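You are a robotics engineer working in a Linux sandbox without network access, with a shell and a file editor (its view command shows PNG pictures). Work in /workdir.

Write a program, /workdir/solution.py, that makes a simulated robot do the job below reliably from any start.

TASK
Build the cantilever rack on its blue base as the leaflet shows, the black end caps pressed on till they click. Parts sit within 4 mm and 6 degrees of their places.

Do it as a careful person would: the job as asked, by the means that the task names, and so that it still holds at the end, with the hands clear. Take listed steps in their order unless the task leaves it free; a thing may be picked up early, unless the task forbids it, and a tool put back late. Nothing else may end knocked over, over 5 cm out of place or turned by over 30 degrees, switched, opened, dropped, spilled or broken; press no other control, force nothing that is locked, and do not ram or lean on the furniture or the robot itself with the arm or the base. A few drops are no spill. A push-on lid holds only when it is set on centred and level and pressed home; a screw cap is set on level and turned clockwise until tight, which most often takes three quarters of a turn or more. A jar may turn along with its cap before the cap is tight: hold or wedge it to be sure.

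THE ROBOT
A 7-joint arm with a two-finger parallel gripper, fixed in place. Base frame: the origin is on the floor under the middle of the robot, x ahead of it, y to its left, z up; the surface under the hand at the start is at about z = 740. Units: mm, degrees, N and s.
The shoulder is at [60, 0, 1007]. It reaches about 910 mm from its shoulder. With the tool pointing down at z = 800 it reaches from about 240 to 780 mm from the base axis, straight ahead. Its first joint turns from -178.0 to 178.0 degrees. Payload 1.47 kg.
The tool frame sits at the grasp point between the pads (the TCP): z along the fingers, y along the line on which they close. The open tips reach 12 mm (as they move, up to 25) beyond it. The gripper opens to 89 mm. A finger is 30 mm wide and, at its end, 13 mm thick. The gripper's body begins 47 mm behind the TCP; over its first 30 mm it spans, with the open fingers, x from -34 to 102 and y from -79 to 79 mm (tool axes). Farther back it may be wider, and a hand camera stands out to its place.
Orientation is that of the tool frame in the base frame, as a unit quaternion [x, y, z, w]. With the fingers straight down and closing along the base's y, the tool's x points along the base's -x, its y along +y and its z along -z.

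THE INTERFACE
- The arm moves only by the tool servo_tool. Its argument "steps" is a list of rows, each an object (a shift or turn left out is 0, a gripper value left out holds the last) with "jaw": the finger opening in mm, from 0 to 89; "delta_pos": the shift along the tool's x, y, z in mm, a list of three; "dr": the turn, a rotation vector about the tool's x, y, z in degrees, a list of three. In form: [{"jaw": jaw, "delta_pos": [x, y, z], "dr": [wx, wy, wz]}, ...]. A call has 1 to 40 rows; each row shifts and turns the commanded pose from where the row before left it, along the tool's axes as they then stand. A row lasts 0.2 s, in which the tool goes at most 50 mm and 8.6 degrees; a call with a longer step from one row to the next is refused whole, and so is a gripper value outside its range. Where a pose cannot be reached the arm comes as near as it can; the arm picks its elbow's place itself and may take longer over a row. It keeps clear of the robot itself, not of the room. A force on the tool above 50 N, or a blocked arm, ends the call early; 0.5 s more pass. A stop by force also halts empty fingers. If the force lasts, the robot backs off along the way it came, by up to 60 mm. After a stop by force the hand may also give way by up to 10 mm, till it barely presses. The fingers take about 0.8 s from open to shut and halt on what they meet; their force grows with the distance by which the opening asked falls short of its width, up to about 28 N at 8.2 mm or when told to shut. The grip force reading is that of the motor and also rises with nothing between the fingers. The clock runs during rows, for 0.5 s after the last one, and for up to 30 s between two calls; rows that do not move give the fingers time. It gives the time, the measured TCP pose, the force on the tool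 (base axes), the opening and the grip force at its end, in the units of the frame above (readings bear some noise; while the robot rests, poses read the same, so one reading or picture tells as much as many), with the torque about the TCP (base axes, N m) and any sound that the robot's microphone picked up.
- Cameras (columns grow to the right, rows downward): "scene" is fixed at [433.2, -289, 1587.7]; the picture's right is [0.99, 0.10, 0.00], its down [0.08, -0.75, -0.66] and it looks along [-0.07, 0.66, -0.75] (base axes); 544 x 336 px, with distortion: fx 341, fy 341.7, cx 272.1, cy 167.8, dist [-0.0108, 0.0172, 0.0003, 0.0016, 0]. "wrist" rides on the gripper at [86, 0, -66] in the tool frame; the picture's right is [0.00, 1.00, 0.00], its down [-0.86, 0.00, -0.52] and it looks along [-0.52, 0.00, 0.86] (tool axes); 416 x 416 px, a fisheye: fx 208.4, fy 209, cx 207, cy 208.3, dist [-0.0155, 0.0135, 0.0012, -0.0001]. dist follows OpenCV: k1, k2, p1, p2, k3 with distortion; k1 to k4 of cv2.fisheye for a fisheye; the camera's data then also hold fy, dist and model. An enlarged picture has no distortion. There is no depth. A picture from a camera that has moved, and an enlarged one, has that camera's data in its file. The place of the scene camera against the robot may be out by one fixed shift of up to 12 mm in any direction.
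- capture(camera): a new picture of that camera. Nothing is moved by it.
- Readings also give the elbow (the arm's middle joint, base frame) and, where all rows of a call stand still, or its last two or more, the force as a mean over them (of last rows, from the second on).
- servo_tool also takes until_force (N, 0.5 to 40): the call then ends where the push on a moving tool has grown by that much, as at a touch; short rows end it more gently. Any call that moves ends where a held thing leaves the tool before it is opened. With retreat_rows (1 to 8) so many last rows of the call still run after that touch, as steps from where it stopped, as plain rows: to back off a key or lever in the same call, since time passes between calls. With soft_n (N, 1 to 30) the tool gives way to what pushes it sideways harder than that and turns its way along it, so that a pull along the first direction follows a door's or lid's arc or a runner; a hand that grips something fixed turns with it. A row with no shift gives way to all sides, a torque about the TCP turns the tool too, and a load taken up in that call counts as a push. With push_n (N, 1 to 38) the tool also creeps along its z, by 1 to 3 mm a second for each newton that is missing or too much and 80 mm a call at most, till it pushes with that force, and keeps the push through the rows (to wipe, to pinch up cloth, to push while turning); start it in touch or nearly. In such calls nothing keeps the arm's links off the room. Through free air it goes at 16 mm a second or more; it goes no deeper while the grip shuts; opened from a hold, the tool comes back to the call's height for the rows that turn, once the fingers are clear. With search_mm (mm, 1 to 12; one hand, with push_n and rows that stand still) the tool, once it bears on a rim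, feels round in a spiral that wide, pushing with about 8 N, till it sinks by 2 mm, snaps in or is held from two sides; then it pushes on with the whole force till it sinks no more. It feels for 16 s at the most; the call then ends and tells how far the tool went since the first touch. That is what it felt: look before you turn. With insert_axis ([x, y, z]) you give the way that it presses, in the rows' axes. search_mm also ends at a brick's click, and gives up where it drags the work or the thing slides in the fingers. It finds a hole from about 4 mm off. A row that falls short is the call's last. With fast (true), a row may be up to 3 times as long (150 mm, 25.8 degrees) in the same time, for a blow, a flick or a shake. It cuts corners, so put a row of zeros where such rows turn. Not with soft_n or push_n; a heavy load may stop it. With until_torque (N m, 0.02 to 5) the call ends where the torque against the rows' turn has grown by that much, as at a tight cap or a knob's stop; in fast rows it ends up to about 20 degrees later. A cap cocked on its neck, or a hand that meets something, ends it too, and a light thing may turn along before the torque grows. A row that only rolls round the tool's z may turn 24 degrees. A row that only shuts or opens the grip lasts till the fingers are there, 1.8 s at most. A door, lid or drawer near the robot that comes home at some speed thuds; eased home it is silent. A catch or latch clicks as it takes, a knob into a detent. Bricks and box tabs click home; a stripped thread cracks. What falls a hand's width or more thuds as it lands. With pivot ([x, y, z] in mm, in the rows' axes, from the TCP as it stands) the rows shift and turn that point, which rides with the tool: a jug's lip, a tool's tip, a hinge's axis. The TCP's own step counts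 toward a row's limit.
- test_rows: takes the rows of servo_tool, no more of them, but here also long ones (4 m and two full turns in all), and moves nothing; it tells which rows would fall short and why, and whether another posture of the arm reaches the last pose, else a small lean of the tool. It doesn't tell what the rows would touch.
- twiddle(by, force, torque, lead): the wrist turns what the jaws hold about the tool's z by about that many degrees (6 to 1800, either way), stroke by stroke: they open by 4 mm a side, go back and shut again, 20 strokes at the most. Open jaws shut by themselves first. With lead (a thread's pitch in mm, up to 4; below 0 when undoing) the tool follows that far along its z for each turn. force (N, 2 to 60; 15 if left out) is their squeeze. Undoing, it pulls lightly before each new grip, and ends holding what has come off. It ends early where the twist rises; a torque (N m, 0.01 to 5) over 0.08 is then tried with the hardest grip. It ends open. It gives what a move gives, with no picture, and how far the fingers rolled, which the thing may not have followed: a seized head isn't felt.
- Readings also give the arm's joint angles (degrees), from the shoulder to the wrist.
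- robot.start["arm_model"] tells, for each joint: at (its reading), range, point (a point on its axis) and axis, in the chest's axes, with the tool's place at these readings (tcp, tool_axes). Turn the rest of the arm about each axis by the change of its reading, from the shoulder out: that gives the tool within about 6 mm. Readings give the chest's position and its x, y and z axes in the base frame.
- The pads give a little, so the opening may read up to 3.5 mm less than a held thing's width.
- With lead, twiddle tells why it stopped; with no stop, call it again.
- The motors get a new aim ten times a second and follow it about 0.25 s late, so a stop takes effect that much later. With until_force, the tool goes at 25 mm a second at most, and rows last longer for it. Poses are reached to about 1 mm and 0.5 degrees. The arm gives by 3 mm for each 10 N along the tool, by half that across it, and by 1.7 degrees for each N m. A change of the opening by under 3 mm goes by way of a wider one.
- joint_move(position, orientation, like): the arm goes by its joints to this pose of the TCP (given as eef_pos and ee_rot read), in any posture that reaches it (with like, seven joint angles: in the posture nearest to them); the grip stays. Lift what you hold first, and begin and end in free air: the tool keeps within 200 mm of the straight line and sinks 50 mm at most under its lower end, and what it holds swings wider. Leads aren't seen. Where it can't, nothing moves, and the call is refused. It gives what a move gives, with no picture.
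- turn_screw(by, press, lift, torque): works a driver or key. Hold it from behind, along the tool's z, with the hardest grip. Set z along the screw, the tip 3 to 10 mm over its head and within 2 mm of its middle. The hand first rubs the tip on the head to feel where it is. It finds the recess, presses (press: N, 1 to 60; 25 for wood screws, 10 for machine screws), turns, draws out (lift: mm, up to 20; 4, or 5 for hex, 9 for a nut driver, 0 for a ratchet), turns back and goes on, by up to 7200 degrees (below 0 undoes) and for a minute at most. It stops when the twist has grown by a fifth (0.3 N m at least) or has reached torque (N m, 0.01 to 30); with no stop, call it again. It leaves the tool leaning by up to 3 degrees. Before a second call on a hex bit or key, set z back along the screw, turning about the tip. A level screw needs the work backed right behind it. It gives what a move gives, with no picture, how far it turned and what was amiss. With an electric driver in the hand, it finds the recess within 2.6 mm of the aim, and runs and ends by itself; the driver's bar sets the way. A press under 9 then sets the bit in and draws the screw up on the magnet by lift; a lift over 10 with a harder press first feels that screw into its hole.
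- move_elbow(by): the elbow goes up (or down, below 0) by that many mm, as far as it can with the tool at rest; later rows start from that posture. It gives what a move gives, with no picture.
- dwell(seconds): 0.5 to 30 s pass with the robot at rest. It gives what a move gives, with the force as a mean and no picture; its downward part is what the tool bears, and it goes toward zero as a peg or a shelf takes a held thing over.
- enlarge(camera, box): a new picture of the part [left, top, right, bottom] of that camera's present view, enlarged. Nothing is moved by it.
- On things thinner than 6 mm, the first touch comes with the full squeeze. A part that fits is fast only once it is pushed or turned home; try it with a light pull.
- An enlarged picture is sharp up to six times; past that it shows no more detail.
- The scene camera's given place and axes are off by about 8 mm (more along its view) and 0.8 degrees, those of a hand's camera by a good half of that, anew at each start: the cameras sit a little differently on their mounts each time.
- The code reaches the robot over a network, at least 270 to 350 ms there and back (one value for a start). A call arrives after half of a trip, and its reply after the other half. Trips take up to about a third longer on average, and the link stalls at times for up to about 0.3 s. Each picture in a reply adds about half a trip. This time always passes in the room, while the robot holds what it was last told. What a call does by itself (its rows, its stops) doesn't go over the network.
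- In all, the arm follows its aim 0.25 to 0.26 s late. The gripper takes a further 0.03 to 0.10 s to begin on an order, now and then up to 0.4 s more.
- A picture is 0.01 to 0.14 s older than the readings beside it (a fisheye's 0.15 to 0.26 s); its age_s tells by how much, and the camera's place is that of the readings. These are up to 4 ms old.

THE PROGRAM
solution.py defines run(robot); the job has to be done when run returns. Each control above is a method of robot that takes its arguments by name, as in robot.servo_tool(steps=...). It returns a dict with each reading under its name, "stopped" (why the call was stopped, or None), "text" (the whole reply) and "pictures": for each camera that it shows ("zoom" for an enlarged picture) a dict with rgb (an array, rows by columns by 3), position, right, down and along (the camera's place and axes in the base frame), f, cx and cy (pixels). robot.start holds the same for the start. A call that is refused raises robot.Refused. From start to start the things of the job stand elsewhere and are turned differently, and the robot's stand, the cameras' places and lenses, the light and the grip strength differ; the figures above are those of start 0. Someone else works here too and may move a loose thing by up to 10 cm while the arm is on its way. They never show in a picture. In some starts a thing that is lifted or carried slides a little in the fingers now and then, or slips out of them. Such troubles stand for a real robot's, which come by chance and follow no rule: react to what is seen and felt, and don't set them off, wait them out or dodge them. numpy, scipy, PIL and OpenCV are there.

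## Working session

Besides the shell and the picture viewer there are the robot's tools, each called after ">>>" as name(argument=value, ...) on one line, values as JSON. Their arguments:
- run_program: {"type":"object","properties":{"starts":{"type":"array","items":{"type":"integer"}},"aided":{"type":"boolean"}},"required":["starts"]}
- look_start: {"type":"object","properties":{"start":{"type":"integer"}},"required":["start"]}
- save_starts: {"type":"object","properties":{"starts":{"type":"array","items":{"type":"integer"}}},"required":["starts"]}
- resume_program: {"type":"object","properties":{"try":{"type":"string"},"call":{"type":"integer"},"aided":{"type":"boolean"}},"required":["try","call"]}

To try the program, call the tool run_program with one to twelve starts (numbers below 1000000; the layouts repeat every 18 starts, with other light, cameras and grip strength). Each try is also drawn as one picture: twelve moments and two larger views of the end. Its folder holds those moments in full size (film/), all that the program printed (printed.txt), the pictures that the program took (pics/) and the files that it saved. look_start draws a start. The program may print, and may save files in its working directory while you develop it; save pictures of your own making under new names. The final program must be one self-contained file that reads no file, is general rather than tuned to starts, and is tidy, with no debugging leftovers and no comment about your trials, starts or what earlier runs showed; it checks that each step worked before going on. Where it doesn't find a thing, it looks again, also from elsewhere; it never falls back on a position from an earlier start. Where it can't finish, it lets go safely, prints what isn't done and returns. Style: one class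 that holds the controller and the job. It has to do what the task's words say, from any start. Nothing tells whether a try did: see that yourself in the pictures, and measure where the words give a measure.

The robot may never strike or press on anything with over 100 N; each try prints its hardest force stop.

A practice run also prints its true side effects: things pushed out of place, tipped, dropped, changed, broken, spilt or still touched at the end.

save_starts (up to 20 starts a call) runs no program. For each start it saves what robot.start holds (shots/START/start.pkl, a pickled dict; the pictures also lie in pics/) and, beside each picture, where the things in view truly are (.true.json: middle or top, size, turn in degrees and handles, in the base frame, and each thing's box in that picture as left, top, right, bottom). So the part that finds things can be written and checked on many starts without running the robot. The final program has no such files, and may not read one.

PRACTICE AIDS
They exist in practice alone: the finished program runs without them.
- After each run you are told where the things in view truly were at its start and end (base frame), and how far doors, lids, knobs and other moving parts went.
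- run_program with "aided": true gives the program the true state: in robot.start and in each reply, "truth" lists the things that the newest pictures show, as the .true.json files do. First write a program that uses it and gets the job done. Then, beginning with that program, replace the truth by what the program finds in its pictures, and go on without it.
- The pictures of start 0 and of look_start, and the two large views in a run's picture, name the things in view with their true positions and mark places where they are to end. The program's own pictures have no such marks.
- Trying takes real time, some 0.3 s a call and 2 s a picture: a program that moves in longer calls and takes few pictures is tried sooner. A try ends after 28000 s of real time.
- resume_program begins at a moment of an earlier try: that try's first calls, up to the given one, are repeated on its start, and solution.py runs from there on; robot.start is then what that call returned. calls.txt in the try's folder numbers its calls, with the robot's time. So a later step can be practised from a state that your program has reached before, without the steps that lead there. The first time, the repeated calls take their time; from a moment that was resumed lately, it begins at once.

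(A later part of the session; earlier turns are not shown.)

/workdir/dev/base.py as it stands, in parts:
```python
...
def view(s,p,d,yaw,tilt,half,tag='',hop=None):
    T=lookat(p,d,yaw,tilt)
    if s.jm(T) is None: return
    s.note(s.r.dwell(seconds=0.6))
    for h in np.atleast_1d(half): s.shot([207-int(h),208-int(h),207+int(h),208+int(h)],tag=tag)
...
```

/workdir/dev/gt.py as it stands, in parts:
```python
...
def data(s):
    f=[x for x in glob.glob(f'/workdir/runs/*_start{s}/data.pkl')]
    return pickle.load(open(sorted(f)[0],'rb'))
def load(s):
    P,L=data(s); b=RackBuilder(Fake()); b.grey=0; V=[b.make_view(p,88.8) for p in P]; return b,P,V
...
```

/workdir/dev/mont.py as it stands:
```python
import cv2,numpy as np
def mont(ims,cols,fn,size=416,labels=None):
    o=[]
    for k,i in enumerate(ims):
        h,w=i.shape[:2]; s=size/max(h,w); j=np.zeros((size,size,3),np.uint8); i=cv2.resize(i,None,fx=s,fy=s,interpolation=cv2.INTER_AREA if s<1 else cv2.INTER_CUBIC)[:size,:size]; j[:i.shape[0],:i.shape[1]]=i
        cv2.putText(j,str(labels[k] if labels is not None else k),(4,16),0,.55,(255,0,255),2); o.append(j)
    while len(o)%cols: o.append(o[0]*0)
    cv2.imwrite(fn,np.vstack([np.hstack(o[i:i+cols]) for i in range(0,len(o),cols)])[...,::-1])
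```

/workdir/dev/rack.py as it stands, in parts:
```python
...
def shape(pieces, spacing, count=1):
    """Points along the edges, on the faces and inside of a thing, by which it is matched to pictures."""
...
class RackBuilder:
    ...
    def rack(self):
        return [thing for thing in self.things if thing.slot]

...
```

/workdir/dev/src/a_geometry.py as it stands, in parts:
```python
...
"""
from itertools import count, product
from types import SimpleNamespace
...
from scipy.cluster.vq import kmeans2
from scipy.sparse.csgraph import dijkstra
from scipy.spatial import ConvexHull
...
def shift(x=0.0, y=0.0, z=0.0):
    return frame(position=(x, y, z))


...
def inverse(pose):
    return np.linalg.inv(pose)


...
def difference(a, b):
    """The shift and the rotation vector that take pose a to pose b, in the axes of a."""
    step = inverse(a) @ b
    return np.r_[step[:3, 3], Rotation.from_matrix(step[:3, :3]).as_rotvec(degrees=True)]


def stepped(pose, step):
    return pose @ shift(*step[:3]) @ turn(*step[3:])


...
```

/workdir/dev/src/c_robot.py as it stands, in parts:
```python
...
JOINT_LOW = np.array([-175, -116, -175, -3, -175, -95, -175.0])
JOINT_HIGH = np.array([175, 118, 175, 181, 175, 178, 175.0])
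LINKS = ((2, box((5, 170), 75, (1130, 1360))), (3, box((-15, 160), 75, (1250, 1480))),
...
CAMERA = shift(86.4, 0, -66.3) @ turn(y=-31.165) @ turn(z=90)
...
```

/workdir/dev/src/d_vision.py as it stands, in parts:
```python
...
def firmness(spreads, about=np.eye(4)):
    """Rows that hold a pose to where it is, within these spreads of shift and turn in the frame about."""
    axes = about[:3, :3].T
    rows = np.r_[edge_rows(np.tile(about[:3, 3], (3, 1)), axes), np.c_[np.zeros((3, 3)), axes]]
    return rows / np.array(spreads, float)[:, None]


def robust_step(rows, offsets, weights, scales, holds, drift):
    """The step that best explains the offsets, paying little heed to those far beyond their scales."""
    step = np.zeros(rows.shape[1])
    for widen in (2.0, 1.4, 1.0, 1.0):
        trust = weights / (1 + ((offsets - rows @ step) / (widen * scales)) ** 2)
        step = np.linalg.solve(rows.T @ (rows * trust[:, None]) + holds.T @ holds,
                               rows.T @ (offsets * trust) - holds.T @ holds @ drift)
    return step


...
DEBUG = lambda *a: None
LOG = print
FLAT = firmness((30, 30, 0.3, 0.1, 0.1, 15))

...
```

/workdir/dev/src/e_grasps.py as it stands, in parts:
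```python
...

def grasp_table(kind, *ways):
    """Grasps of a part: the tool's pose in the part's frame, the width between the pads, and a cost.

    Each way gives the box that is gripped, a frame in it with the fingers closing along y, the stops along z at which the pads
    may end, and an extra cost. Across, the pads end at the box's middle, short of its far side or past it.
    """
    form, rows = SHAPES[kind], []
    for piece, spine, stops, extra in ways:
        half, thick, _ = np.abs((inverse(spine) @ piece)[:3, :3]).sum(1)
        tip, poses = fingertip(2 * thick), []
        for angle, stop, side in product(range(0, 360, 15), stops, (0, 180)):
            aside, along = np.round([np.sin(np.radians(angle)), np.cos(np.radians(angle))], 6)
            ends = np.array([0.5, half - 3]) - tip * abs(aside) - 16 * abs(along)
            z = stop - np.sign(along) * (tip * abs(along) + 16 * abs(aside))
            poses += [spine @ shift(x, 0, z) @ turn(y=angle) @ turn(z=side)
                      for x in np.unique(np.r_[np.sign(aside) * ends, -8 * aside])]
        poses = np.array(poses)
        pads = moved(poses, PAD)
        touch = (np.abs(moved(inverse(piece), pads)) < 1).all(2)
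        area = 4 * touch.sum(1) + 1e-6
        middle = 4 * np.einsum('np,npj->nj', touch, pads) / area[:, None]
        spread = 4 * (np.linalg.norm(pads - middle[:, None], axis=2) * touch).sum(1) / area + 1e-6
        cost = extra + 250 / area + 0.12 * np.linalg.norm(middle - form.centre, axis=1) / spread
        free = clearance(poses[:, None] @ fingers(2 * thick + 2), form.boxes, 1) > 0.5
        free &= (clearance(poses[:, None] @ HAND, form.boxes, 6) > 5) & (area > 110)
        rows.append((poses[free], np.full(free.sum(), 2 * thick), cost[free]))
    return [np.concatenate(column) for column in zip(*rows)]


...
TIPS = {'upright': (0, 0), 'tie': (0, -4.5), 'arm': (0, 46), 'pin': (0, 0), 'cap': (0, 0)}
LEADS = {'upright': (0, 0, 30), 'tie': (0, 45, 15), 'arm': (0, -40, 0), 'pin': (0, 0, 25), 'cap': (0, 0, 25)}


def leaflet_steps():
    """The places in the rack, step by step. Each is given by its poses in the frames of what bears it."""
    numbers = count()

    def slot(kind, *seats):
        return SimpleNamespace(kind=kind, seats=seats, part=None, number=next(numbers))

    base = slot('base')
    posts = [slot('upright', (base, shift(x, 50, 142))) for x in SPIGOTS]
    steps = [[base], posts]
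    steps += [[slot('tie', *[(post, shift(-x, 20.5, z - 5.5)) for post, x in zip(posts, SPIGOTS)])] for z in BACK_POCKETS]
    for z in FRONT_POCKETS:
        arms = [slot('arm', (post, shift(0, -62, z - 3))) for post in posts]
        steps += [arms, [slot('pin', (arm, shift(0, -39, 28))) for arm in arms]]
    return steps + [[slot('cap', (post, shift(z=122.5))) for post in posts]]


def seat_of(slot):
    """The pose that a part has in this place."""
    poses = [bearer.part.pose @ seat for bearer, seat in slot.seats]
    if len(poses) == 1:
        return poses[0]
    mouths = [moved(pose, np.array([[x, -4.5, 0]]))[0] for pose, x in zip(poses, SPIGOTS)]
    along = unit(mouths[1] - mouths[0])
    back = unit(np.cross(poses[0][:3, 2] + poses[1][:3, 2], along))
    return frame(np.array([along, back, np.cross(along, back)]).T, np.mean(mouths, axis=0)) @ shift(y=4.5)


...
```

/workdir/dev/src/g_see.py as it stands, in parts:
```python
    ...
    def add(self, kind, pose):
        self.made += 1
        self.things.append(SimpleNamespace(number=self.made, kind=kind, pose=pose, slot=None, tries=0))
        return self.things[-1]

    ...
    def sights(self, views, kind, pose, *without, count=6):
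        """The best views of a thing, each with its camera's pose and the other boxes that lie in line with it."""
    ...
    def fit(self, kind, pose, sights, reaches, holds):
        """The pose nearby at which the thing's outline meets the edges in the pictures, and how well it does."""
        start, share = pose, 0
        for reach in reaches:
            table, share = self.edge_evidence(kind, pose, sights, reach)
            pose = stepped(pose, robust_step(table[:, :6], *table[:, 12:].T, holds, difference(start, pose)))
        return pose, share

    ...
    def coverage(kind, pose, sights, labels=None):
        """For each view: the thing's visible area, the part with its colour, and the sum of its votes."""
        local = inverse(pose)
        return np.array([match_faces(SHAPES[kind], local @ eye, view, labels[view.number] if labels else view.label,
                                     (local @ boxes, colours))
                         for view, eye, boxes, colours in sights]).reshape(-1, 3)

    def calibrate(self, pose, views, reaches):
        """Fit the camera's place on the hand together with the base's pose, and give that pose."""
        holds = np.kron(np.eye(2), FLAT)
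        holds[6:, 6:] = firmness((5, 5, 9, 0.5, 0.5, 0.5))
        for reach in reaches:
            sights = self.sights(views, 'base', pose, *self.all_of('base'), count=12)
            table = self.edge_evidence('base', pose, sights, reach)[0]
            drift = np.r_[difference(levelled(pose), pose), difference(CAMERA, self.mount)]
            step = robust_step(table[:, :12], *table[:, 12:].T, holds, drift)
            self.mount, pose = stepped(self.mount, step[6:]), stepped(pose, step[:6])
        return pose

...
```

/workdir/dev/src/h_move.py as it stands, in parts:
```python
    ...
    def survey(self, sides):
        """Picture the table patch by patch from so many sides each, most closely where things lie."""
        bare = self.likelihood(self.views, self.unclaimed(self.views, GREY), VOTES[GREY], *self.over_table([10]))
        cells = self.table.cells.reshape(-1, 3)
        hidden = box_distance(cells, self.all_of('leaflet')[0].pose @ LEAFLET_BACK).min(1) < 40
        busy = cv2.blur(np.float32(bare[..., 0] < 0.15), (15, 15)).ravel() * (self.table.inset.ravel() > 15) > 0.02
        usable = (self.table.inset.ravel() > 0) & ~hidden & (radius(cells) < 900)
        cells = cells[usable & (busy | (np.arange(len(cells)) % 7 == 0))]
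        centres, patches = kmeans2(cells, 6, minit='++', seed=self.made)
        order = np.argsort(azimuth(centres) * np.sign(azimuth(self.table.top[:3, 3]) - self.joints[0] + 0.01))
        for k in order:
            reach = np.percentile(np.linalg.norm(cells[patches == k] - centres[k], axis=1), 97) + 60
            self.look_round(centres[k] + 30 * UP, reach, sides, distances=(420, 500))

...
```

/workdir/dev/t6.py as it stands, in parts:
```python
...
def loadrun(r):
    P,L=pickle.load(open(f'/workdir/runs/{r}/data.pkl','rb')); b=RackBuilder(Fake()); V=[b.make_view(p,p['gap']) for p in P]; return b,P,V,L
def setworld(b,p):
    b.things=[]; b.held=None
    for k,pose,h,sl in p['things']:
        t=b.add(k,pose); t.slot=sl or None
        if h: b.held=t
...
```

View /tmp/lay.png

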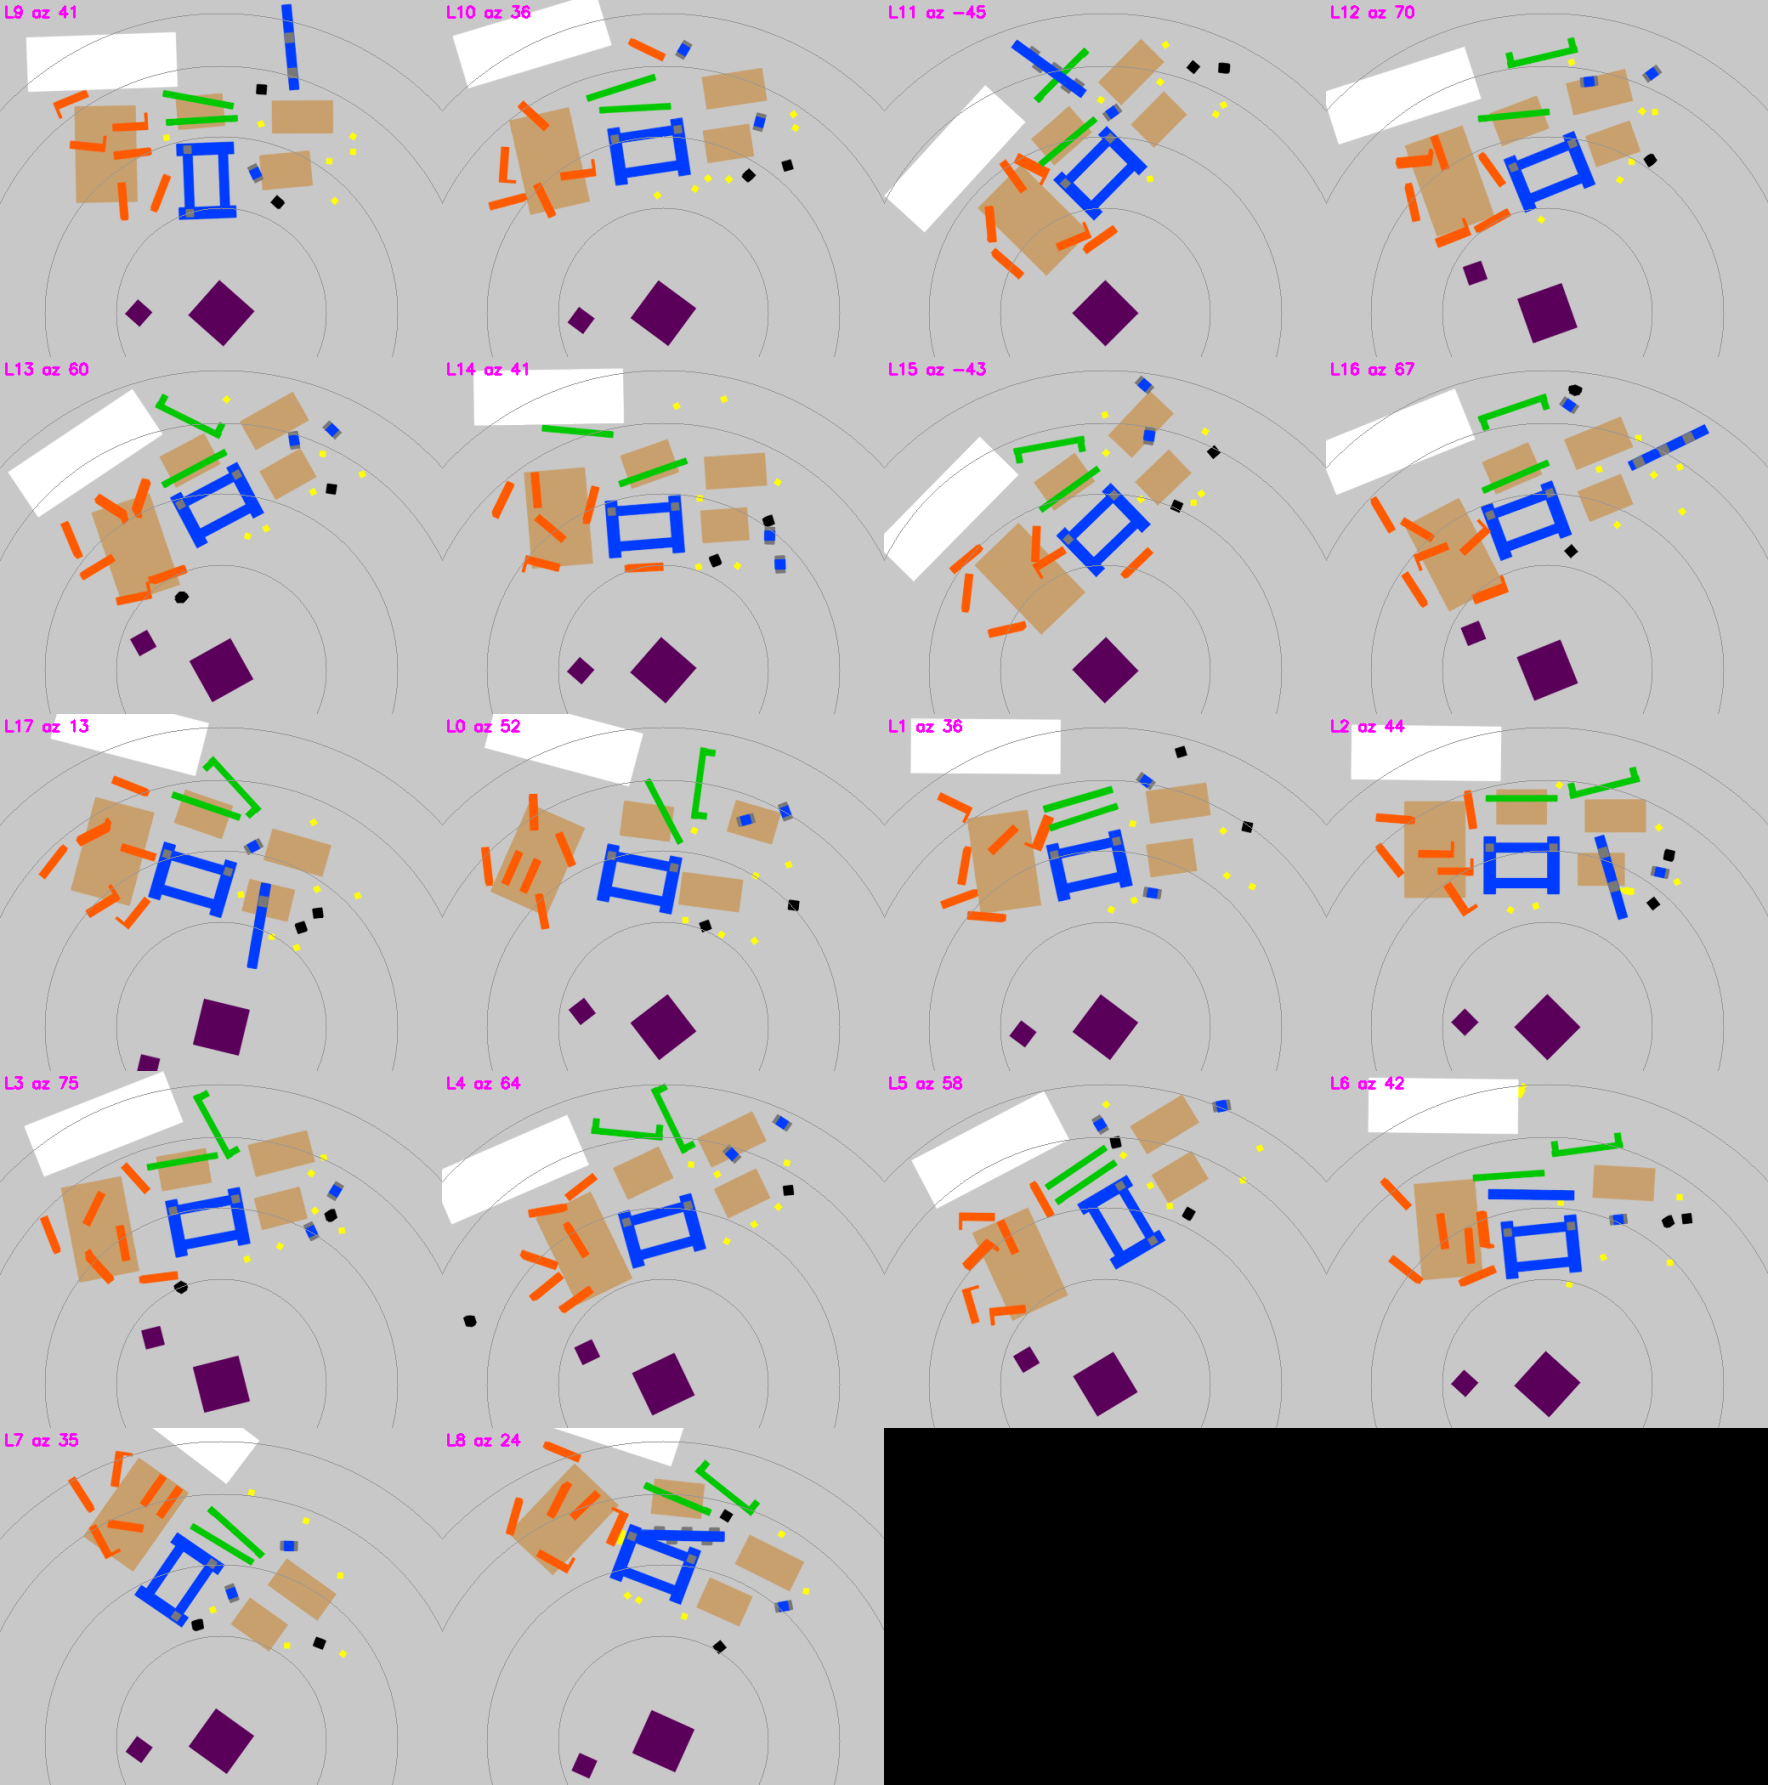

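```bash
cd /workdir/dev; export OMP_NUM_THREADS=1; python3 - <<'E'
from dv import *
for s in (74,86,81,90):
    P,L=pickle.load(open(f'/workdir/runs/016_start{s}/data.pkl','rb')); q=None; hi=[]
    for i,l in enumerate(L):
        if 'refused' in l: print(s,i+1,l['refused'][:150],np.round(q),np.round(l['args']['like']),np.round(l['args']['position']))
        if l['call']=='joint_move' and 'refused' not in l:
            d=np.array(l['joint angles'])-l['args']['like']
            if abs(d).max()>3 or l['args']['like'][3]>150: print(' ok',s,i+1,np.round(l['args']['like']),d.round(),round(l['time']-t,1))
        q=l.get('joint angles',q); t=l.get('time',t if i else 0)
E
tail -8 ../runs/016_start86/log.txt | cut -c1-200;  tail -5 ../runs/016_start74/log.txt | cut -c1-200; python3 -c "
import pickle; s=pickle.load(open('/workdir/shots/0/start.pkl','rb')); print([j['range'] for j in s['arm_model']['joints']] if 'joints' in s['arm_model'] else s['arm_model'])"
```

```text
 ok 74 2 [ 15. -30.   0. 151.  47.  56. -32.] [-0.  0.  0. -0.  0.  0.  0.] 3.3
 ok 74 5 [ 76.  13.   0.  93. -15.  87. -94.] [-6.  0.  6. -0. -2.  0.  1.] 2.9
 ok 74 11 [ 71.  30.   0.  70. -15.  95.   8.] [-2.  0.  3. -0. -2.  0.  1.] 3.5
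 ok 74 29 [41.  4. -0. 90. -0. 87. -4.] [-11.  -0.  11.   0.  -1.  -0.   1.] 4.5
 ok 74 43 [ 17.   1.  -0. 109.  22.  59. -20.] [ 7.  0. -7. -0.  0.  0. -0.] 1.7
 ok 74 44 [ -6.  -1.  -0. 134.  45.  59. -37.] [ 18.  -0. -18.   1.  -0.  -1.  -0.] 1.6
 ok 74 47 [ 18.  -4.  -0. 143.  18.  29. -59.] [ 5.  0. -5. -0. -1.  0.  1.] 2.2
 ok 74 69 [ 36.  -2.   0.  94. -37.  91.   9.] [-15.  -0.  14.   0.   0.  -0.  -0.] 1.9
 ok 74 85 [63. 15. -0. 81. -0. 73. 54.] [-4.  0.  5. -1. -2.  1.  1.] 3.3
 ok 74 86 [63. 12.  0. 89. -0. 79. 18.] [-3. -0.  4.  0. -1. -0.  1.] 1.8
 ok 74 101 [ 54.  46.  -0.  66.   0.  68. -59.] [-2.  0.  3. -0. -3.  0.  1.] 2.7
 ok 74 107 [ 35.  57.   0.  46.  28.  91. -13.] [-2.  0.  5. -0. -4. -1.  1.] 2.1
 ok 74 120 [ 56.  25.  -0.  95.   0.  59. -79.] [-3.  0.  3. -0. -2.  0.  1.] 2.8
 ok 74 153 [  3.   1.  -0. 109.  -8.  38.  52.] [-5.  0.  5. -0.  0.  0. -0.] 3.9
 ok 74 154 [-21.  -3.  -0. 136.  71.  38. -48.] [ 9. -0. -9.  0.  0. -0. -0.] 3.0
 ok 74 157 [-27.  13.  -0. 142. 118.  61.  23.] [ 4.  0. -4.  0.  0.  1.  0.] 3.0
 ok 74 168 [ 46.  15.   2.  81.  17.  52. -33.] [-3. -0.  4.  0. -1. -1.  1.] 7.0
 ok 74 169 [ 46.  19.  -0.  89.  17.  73. -94.] [-4.  0.  5.  0. -2. -0.  1.] 2.3
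 ok 74 235 [ -28.   56.   -0.   60.   53.   96. -124.] [-2.  0.  3. -0. -2. -1.  1.] 2.3
74 248 it found no way there; nothing moved [  1.   9.  -1. 126.   5.  36. -48.] [ 26. -17.  -2. 171. -42. -21.  24.] [364. 253. 900.]
74 249 it found no way there; nothing moved [  1.   9.  -1. 126.   5.  36. -48.] [ 14. -31.  -7. 173. -92. -22.  61.] [320. 204. 910.]
74 250 it found no way there; nothing moved [  1.   9.  -1. 126.   5.  36. -48.] [ 22. -17.  -2. 173. -46. -23.  24.] [360. 238. 893.]
 ok 86 2 [  2. -34.   0. 152.  41.  65. -30.] [ 1. -0. -1. -0. -0. -0.  1.] 3.5
 ok 86 8 [ 56.  36.  -0.  59. -10. 111.  98.] [ 2.  0. -3.  0.  1. -0. -1.] 5.6
 ok 86 11 [ 69.  15.   0.  92. -16.  88.  11.] [-3. -0.  3.  0. -1. -0.  0.] 3.5
 ok 86 15 [ 31.  -7.  -0. 130. -44.  65.  31.] [ 3. -0. -3. -0. -0.  0.  0.] 2.0
 ok 86 19 [  3.   1.   0. 107.  -1.  72. 144.] [ 12.  -0. -12.   0.   0.  -0.   0.] 3.4
 ok 86 46 [ -6.  -7.   0. 115.  -1.  71. 131.] [ 4.  0. -3. -0. -0.  0.  0.] 3.1
 ok 86 55 [ 37.  -3.  -0. 107.   0.  76.  -9.] [-15.  -0.  14.  -0.   1.   0.  -1.] 4.9
 ok 86 66 [ 28.  15.   7.  81.  24.  76. -13.] [-3.  0.  4. -0. -1. -0.  1.] 1.8
 ok 86 169 [ 17.   4.   0.  86.  -6.  84. -16.] [-8.  0.  8.  0. -1. -0.  1.] 2.8
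 ok 86 180 [ 17.   4.   0.  86.  -9.  74. -16.] [-6.  0.  6. -0. -1.  0.  0.] 2.6
 ok 86 204 [ -37.   68.   -0.   56.   71.  116. -129.] [-2. -0.  3.  0. -2. -1.  0.] 2.5
 ok 86 227 [ 51.  -5.   6.  89.  -1.  64. -83.] [-4. -0.  4.  0.  0. -0. -0.] 2.3
 ok 86 231 [  78.   25.    0.   97.  -12.   46. -141.] [-3. -0.  3.  0. -2.  0.  1.] 4.6
 ok 86 232 [  80.   22.    0.  106.  -14.   41. -137.] [-3. -0.  3.  0. -2.  0.  2.] 1.2
 ok 86 243 [  64.  -19.    0.  160.  -11.   26. -152.] [ 1.  0. -1.  0. -1. -0.  1.] 1.7
 ok 81 2 [ -3. -39.   0. 154.  39.  69. -29.] [ 1.  0. -1.  0. -0. -0.  0.] 3.2
 ok 81 12 [ 70.   9.   0. 100. -16.  86.  12.] [-7.  0.  8. -0. -1.  0.  0.] 3.4
 ok 81 30 [ 53.  -1.  -0. 105.   1.  77.  98.] [-15.  -0.  15.   0.   0.  -0.  -0.] 4.8
 ok 81 41 [ 12.  29.  -0.  71.  41.  74. -10.] [-2.  0.  3. -0. -2. -0.  1.] 3.3
 ok 90 30 [69.  6. -0. 97.  0. 77. 28.] [-6. -0.  6.  0. -1.  0.  0.] 3.1
 ok 90 47 [ 18.  40.  -0.  54.  12.  78. -57.] [-2.  0.  4. -0. -3. -0.  1.] 2.0
 ok 90 57 [ 50. -16.   0. 125.  -3.  57.  10.] [-4.  0.  4. -0.  1.  0. -1.] 3.9
 ok 90 68 [35. 15.  2. 81. 28. 56. -4.] [ 3.  0. -4. -1.  1.  1. -1.] 2.3
 ok 90 130 [ 31.  59.   0.  59.  68. 125. -35.] [-2.  0.  4.  0. -3. -2.  1.] 4.6
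 ok 90 176 [ 81.  44.  -0.  63.  18.  91. -11.] [-2. -0.  4.  0. -2. -0.  1.] 2.2
 ok 90 191 [ 100.  -34.  -29.  108.  -23.   90. -150.] [-10.  16.  11.  -3.   9. -10.   9.] 3.7
259 530s ODD {'2.74 times; it has an f, cx and cy of its own': ''}
259 530s confirm arm [ 0.   1.6 -0.4 -0.5 -1.8 -0.1] 0.87 [1. 1.]
261 534s trim 1 [ 0.1  0.  -0.1] [0.1 0.5 0.2]
262 536s took [0.1 0.1 0.1 0.1 0.5 0.2] 19.8 25.3
266 542s ODD {'2.20 times; it has an f, cx and cy of its own': ''}
266 542s grip arm [-1.  -0.3  0.3 -0.4 -0.5 -0.1] 0.89
266 543s plan arm 1.1 [388.1 233.6 799.2] [ -0.4 -10.9  34.7] [ 0.   0.3 -1. ] [  7.  -9.  30. 156.  21.  18. 153.]
266 545s STUCK there is no free way
245 476s plan arm 4.0 [386.9 302.5 799.1] [-0.8  7.  21.3] [ 0.   0.7 -0.7] [ 41.  14.   0. 161.  -4. -39.   0.]
248 484s REFUSED 248 joint_move it found no way there; nothing moved [ 26. -17.  -2. 171. -42. -21.  24.]
249 486s REFUSED 249 joint_move it found no way there; nothing moved [ 14. -31.  -7. 173. -92. -22.  61.]
250 487s REFUSED 250 joint_move it found no way there; nothing moved [ 22. -17.  -2. 173. -46. -23.  24.]
250 487s STUCK there is no free way
{'at': [83.43, -24.19, 0.58, 123.88, 0.24, 80.31, -96.08], 'range': [[-175.0, 175.0], [-116.0, 118.0], [-175.0, 175.0], [-3.0, 181.0], [-175.0, 175.0], [-95.0, 178.0], [-175.0, 175.0]], 'point': [[60.0, 0.0, 0.0], [60.0, 0.0, 0.0], [46.3, -119.3, 267.3], [51.2, -71.6, 288.8], [88.1, 277.1, 307.5], [88.1, 277.1, 307.5], [96.1, 352.6, 210.5]], 'axis': [[0.0, 0.0, 1.0], [-0.9934, 0.1145, 0.0], [-0.0469, -0.4071, 0.9122], [-0.9944, 0.1053, -0.0041], [0.1045, 0.9802, -0.1683], [-0.9944, 0.106, 0.0], [0.0, 0.0, -1.0]], 'slides': [False, False, False, False, False, False, False], 'tcp': [96.1, 352.7, 60.7], 'tool_axes': [[-1.0, 0.0002, 0.0], [0.0002,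 1.0, 0.0], [0.0, 0.0, -1.0]]}
```

```bash
cd /workdir/dev; cp -r src src_ctx4; python3 - <<'E'
import re
def sub(f,a,b,n=1):
    s=open(f).read(); assert s.count(a)>=1,(f,a); open(f,'w').write(s.replace(a,b) if n==0 else s.replace(a,b,n))
sub('src/c_robot.py','JOINT_HIGH = np.array([175, 118, 175, 181,','JOINT_HIGH = np.array([175, 118, 175, 171,')
sub('src/a_geometry.py','from itertools import count, product','from itertools import product')
# grasps: contact point, weight
sub('src/e_grasps.py','def grasp_table(kind, *ways):','def grasp_table(kind, weight, *ways):')
sub('src/e_grasps.py','''the width between the pads, and a cost.

    Each way gives the box that is gripped, a frame in it with the fingers closing along y, the stops along z at which the pads
    may end, and an extra cost. Across, the pads end at the box's middle, short of its far side or past it.''','''the width, the middle of the touch, and a cost.

    Each way gives the box that is gripped, a frame in it with the fingers closing along y, the stops along z
    at which the pads may end, and an extra cost. Across, the pads end at the box's middle, at its far side
    or past it.''')
sub('src/e_grasps.py','250 / area + 0.12 * np','250 / area + 0.1 * weight * np')
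sub('src/e_grasps.py','np.full(free.sum(), 2 * thick), cost[free]))','np.full(free.sum(), 2 * thick), middle[free], cost[free]))')
for k,w in (('upright',4.3),('tie',1.4),('arm',1.2),('pin',0.3),('cap',0.3)): sub('src/e_grasps.py',"grasp_table('%s', "%k,"grasp_table('%s', %s, "%(k,w))
sub('src/e_grasps.py','''    numbers = count()

    def slot(kind, *seats):
        return SimpleNamespace(kind=kind, seats=seats, part=None, number=next(numbers))

    base = slot('base')
    posts = [slot('upright', (base''','''    base = Slot('base')
    posts = [slot('upright', (base''')
sub('src/e_grasps.py',"slot('","Slot('",0)
sub('src/e_grasps.py','def leaflet_steps():','''class Record(SimpleNamespace):
    """Named values that are equal only to themselves."""
    __eq__, __ne__, __hash__ = object.__eq__, object.__ne__, object.__hash__


def Slot(kind, *seats):
    return Record(kind=kind, seats=seats, part=None, pose=None, misses=0)


def leaflet_steps():''')
sub('src/e_grasps.py',"""    poses = [bearer.part.pose @ seat for bearer, seat in slot.seats]""","""    poses = [(bearer.part.pose if bearer.part else seat_of(bearer)) @ seat for bearer, seat in slot.seats]""")
sub('src/e_grasps.py',"part=None, pose=None, misses=0","part=None, misses=0")
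sub('src/e_grasps.py',"'pin': (0, 0, 25)","'pin': (0, 0, 25)")
sub('src/g_see.py','''        self.made += 1
        self.things.append(SimpleNamespace(number=self.made, kind=kind, pose=pose, slot=None, tries=0))''','''        self.things.append(Record(kind=kind, pose=pose, slot=None, tries=0, parked=False))''')
sub('src/g_see.py','''        self.made += 1
        return SimpleNamespace(
            number=self.made, tool=tool,''','''        return Record(
            tool=tool,''')
sub('src/g_see.py','labels[view.number]','labels[view]',0)
sub('src/h_move.py','seed=self.made','seed=len(self.greys)')
# dilation as a nuisance in fits
sub('src/g_see.py','''            pose = stepped(pose, robust_step(table[:, :6], *table[:, 12:].T, holds, difference(start, pose)))''','''            pose = stepped(pose, robust_step(table[:, :6], *table[:, 12:].T, holds, difference(start, pose)))''')
sub('src/d_vision.py','''    """The step that best explains the offsets, paying little heed to those far beyond their scales."""
    step = np.zeros(rows.shape[1])
''','''    """The step that best explains the offsets, paying little heed to those far beyond their scales.

    Outlines may show a little too wide or too narrow all round, so that is solved for as well.
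    """
    rows, holds, drift = np.c_[rows, np.ones(len(rows))], block_diag(holds, 1 / 0.3), np.r_[drift, 0]
    step = np.zeros(rows.shape[1])
''')
sub('src/d_vision.py','''holds.T @ holds @ drift)
    return step''','''holds.T @ holds @ drift)
    LASTD[0] = step[-1]
    return step[:-1]''')
sub('src/d_vision.py','LOG = print','LOG = print\nLASTD = [0]')
sub('src/a_geometry.py','from scipy.sparse','from scipy.linalg import block_diag\nfrom scipy.sparse')
sub('src/g_see.py','''        holds = np.kron(np.eye(2), FLAT)
        holds[6:, 6:] = firmness((5, 5, 9, 0.5, 0.5, 0.5))''','''        holds = block_diag(FLAT, firmness((5, 5, 9, 0.5, 0.5, 0.5)))''')
E
python3 build.py; cat > t7.py <<'E'
from t6 import *
res={}
for r,m in (('016_start74',[3.11,6.79,5.63,0.04,-0.12,0.12]),('016_start81',[4.52,-0.59,-0.16,0.2,0.13,0.23]),('016_start86',[-1.12,0.48,-6.52,-0.14,0.16,0.02]),('016_start90',[3.42,4.18,-7.54,-0.37,-0.08,-0.52])):
  b,P,V,L=loadrun(r); b.mount=stepped(CAMERA,np.array(m))
  for p,v in zip(P,V):
    if 'things' not in p: continue
    setworld(b,p)
    if not b.held: continue
    t=b.held; tr=min([x for x in p['truth'] if x['name'].endswith(t.kind)],key=lambda x:np.linalg.norm(x['centre']-t.pose[:3,3]))
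    t.pose=t.pose.copy(); t.pose[:3,3]=tr['centre']
    S=b.sights([v],t.kind,t.pose,t); grip=inverse(v.tool)@t.pose; R=v.tool[:3,:3]; row=[]
    for sp in ((3,.3,3,.3,6,.3),(.5,.3,.5,.3,.4,.3),(.2,.3,.2,.3,.2,.3)):
        pose,sh=b.fit(t.kind,t.pose,S,(3,2,1.5,1.5),firmness(sp,inverse(grip)@shift(z=12))); row+=[*((pose[:3,3]-tr['centre'])@R)[[0,2]],rack.LASTD[0],sh]
    res.setdefault(t.kind+('-top' if t.kind=='upright' and abs(grip[2,2])>.9 else ''),[]).append(row)
for k,v in res.items(): print(k,len(v)); print(np.mean(v,0)); print(np.std(v,0))
E
export OMP_NUM_THREADS=1; python3 t7.py
```

```text
upright-top 14
[-0.45  1.11 -0.17  0.58 -0.06  0.16 -0.21  0.59 -0.03  0.02 -0.22  0.58]
[0.68 1.1  0.04 0.06 0.47 0.16 0.07 0.06 0.26 0.06 0.08 0.06]
upright 2
[-0.07 -0.04 -0.25  0.65 -0.06 -0.02 -0.24  0.65 -0.03 -0.   -0.25  0.66]
[0.32 0.04 0.02 0.02 0.26 0.04 0.02 0.03 0.15 0.03 0.05 0.03]
tie 18
[ 2.84 -0.67 -0.03  0.42  0.21  0.1  -0.06  0.42  0.02  0.05 -0.07  0.41]
[10.67  6.05  0.1   0.41  1.07  0.29  0.11  0.41  0.53  0.34  0.15  0.4 ]
arm 10
[-0.47 -0.07 -0.08  0.82 -0.36 -0.15 -0.11  0.82 -0.19 -0.11 -0.12  0.81]
[0.55 0.51 0.07 0.06 0.35 0.2  0.06 0.05 0.18 0.09 0.07 0.07]
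```

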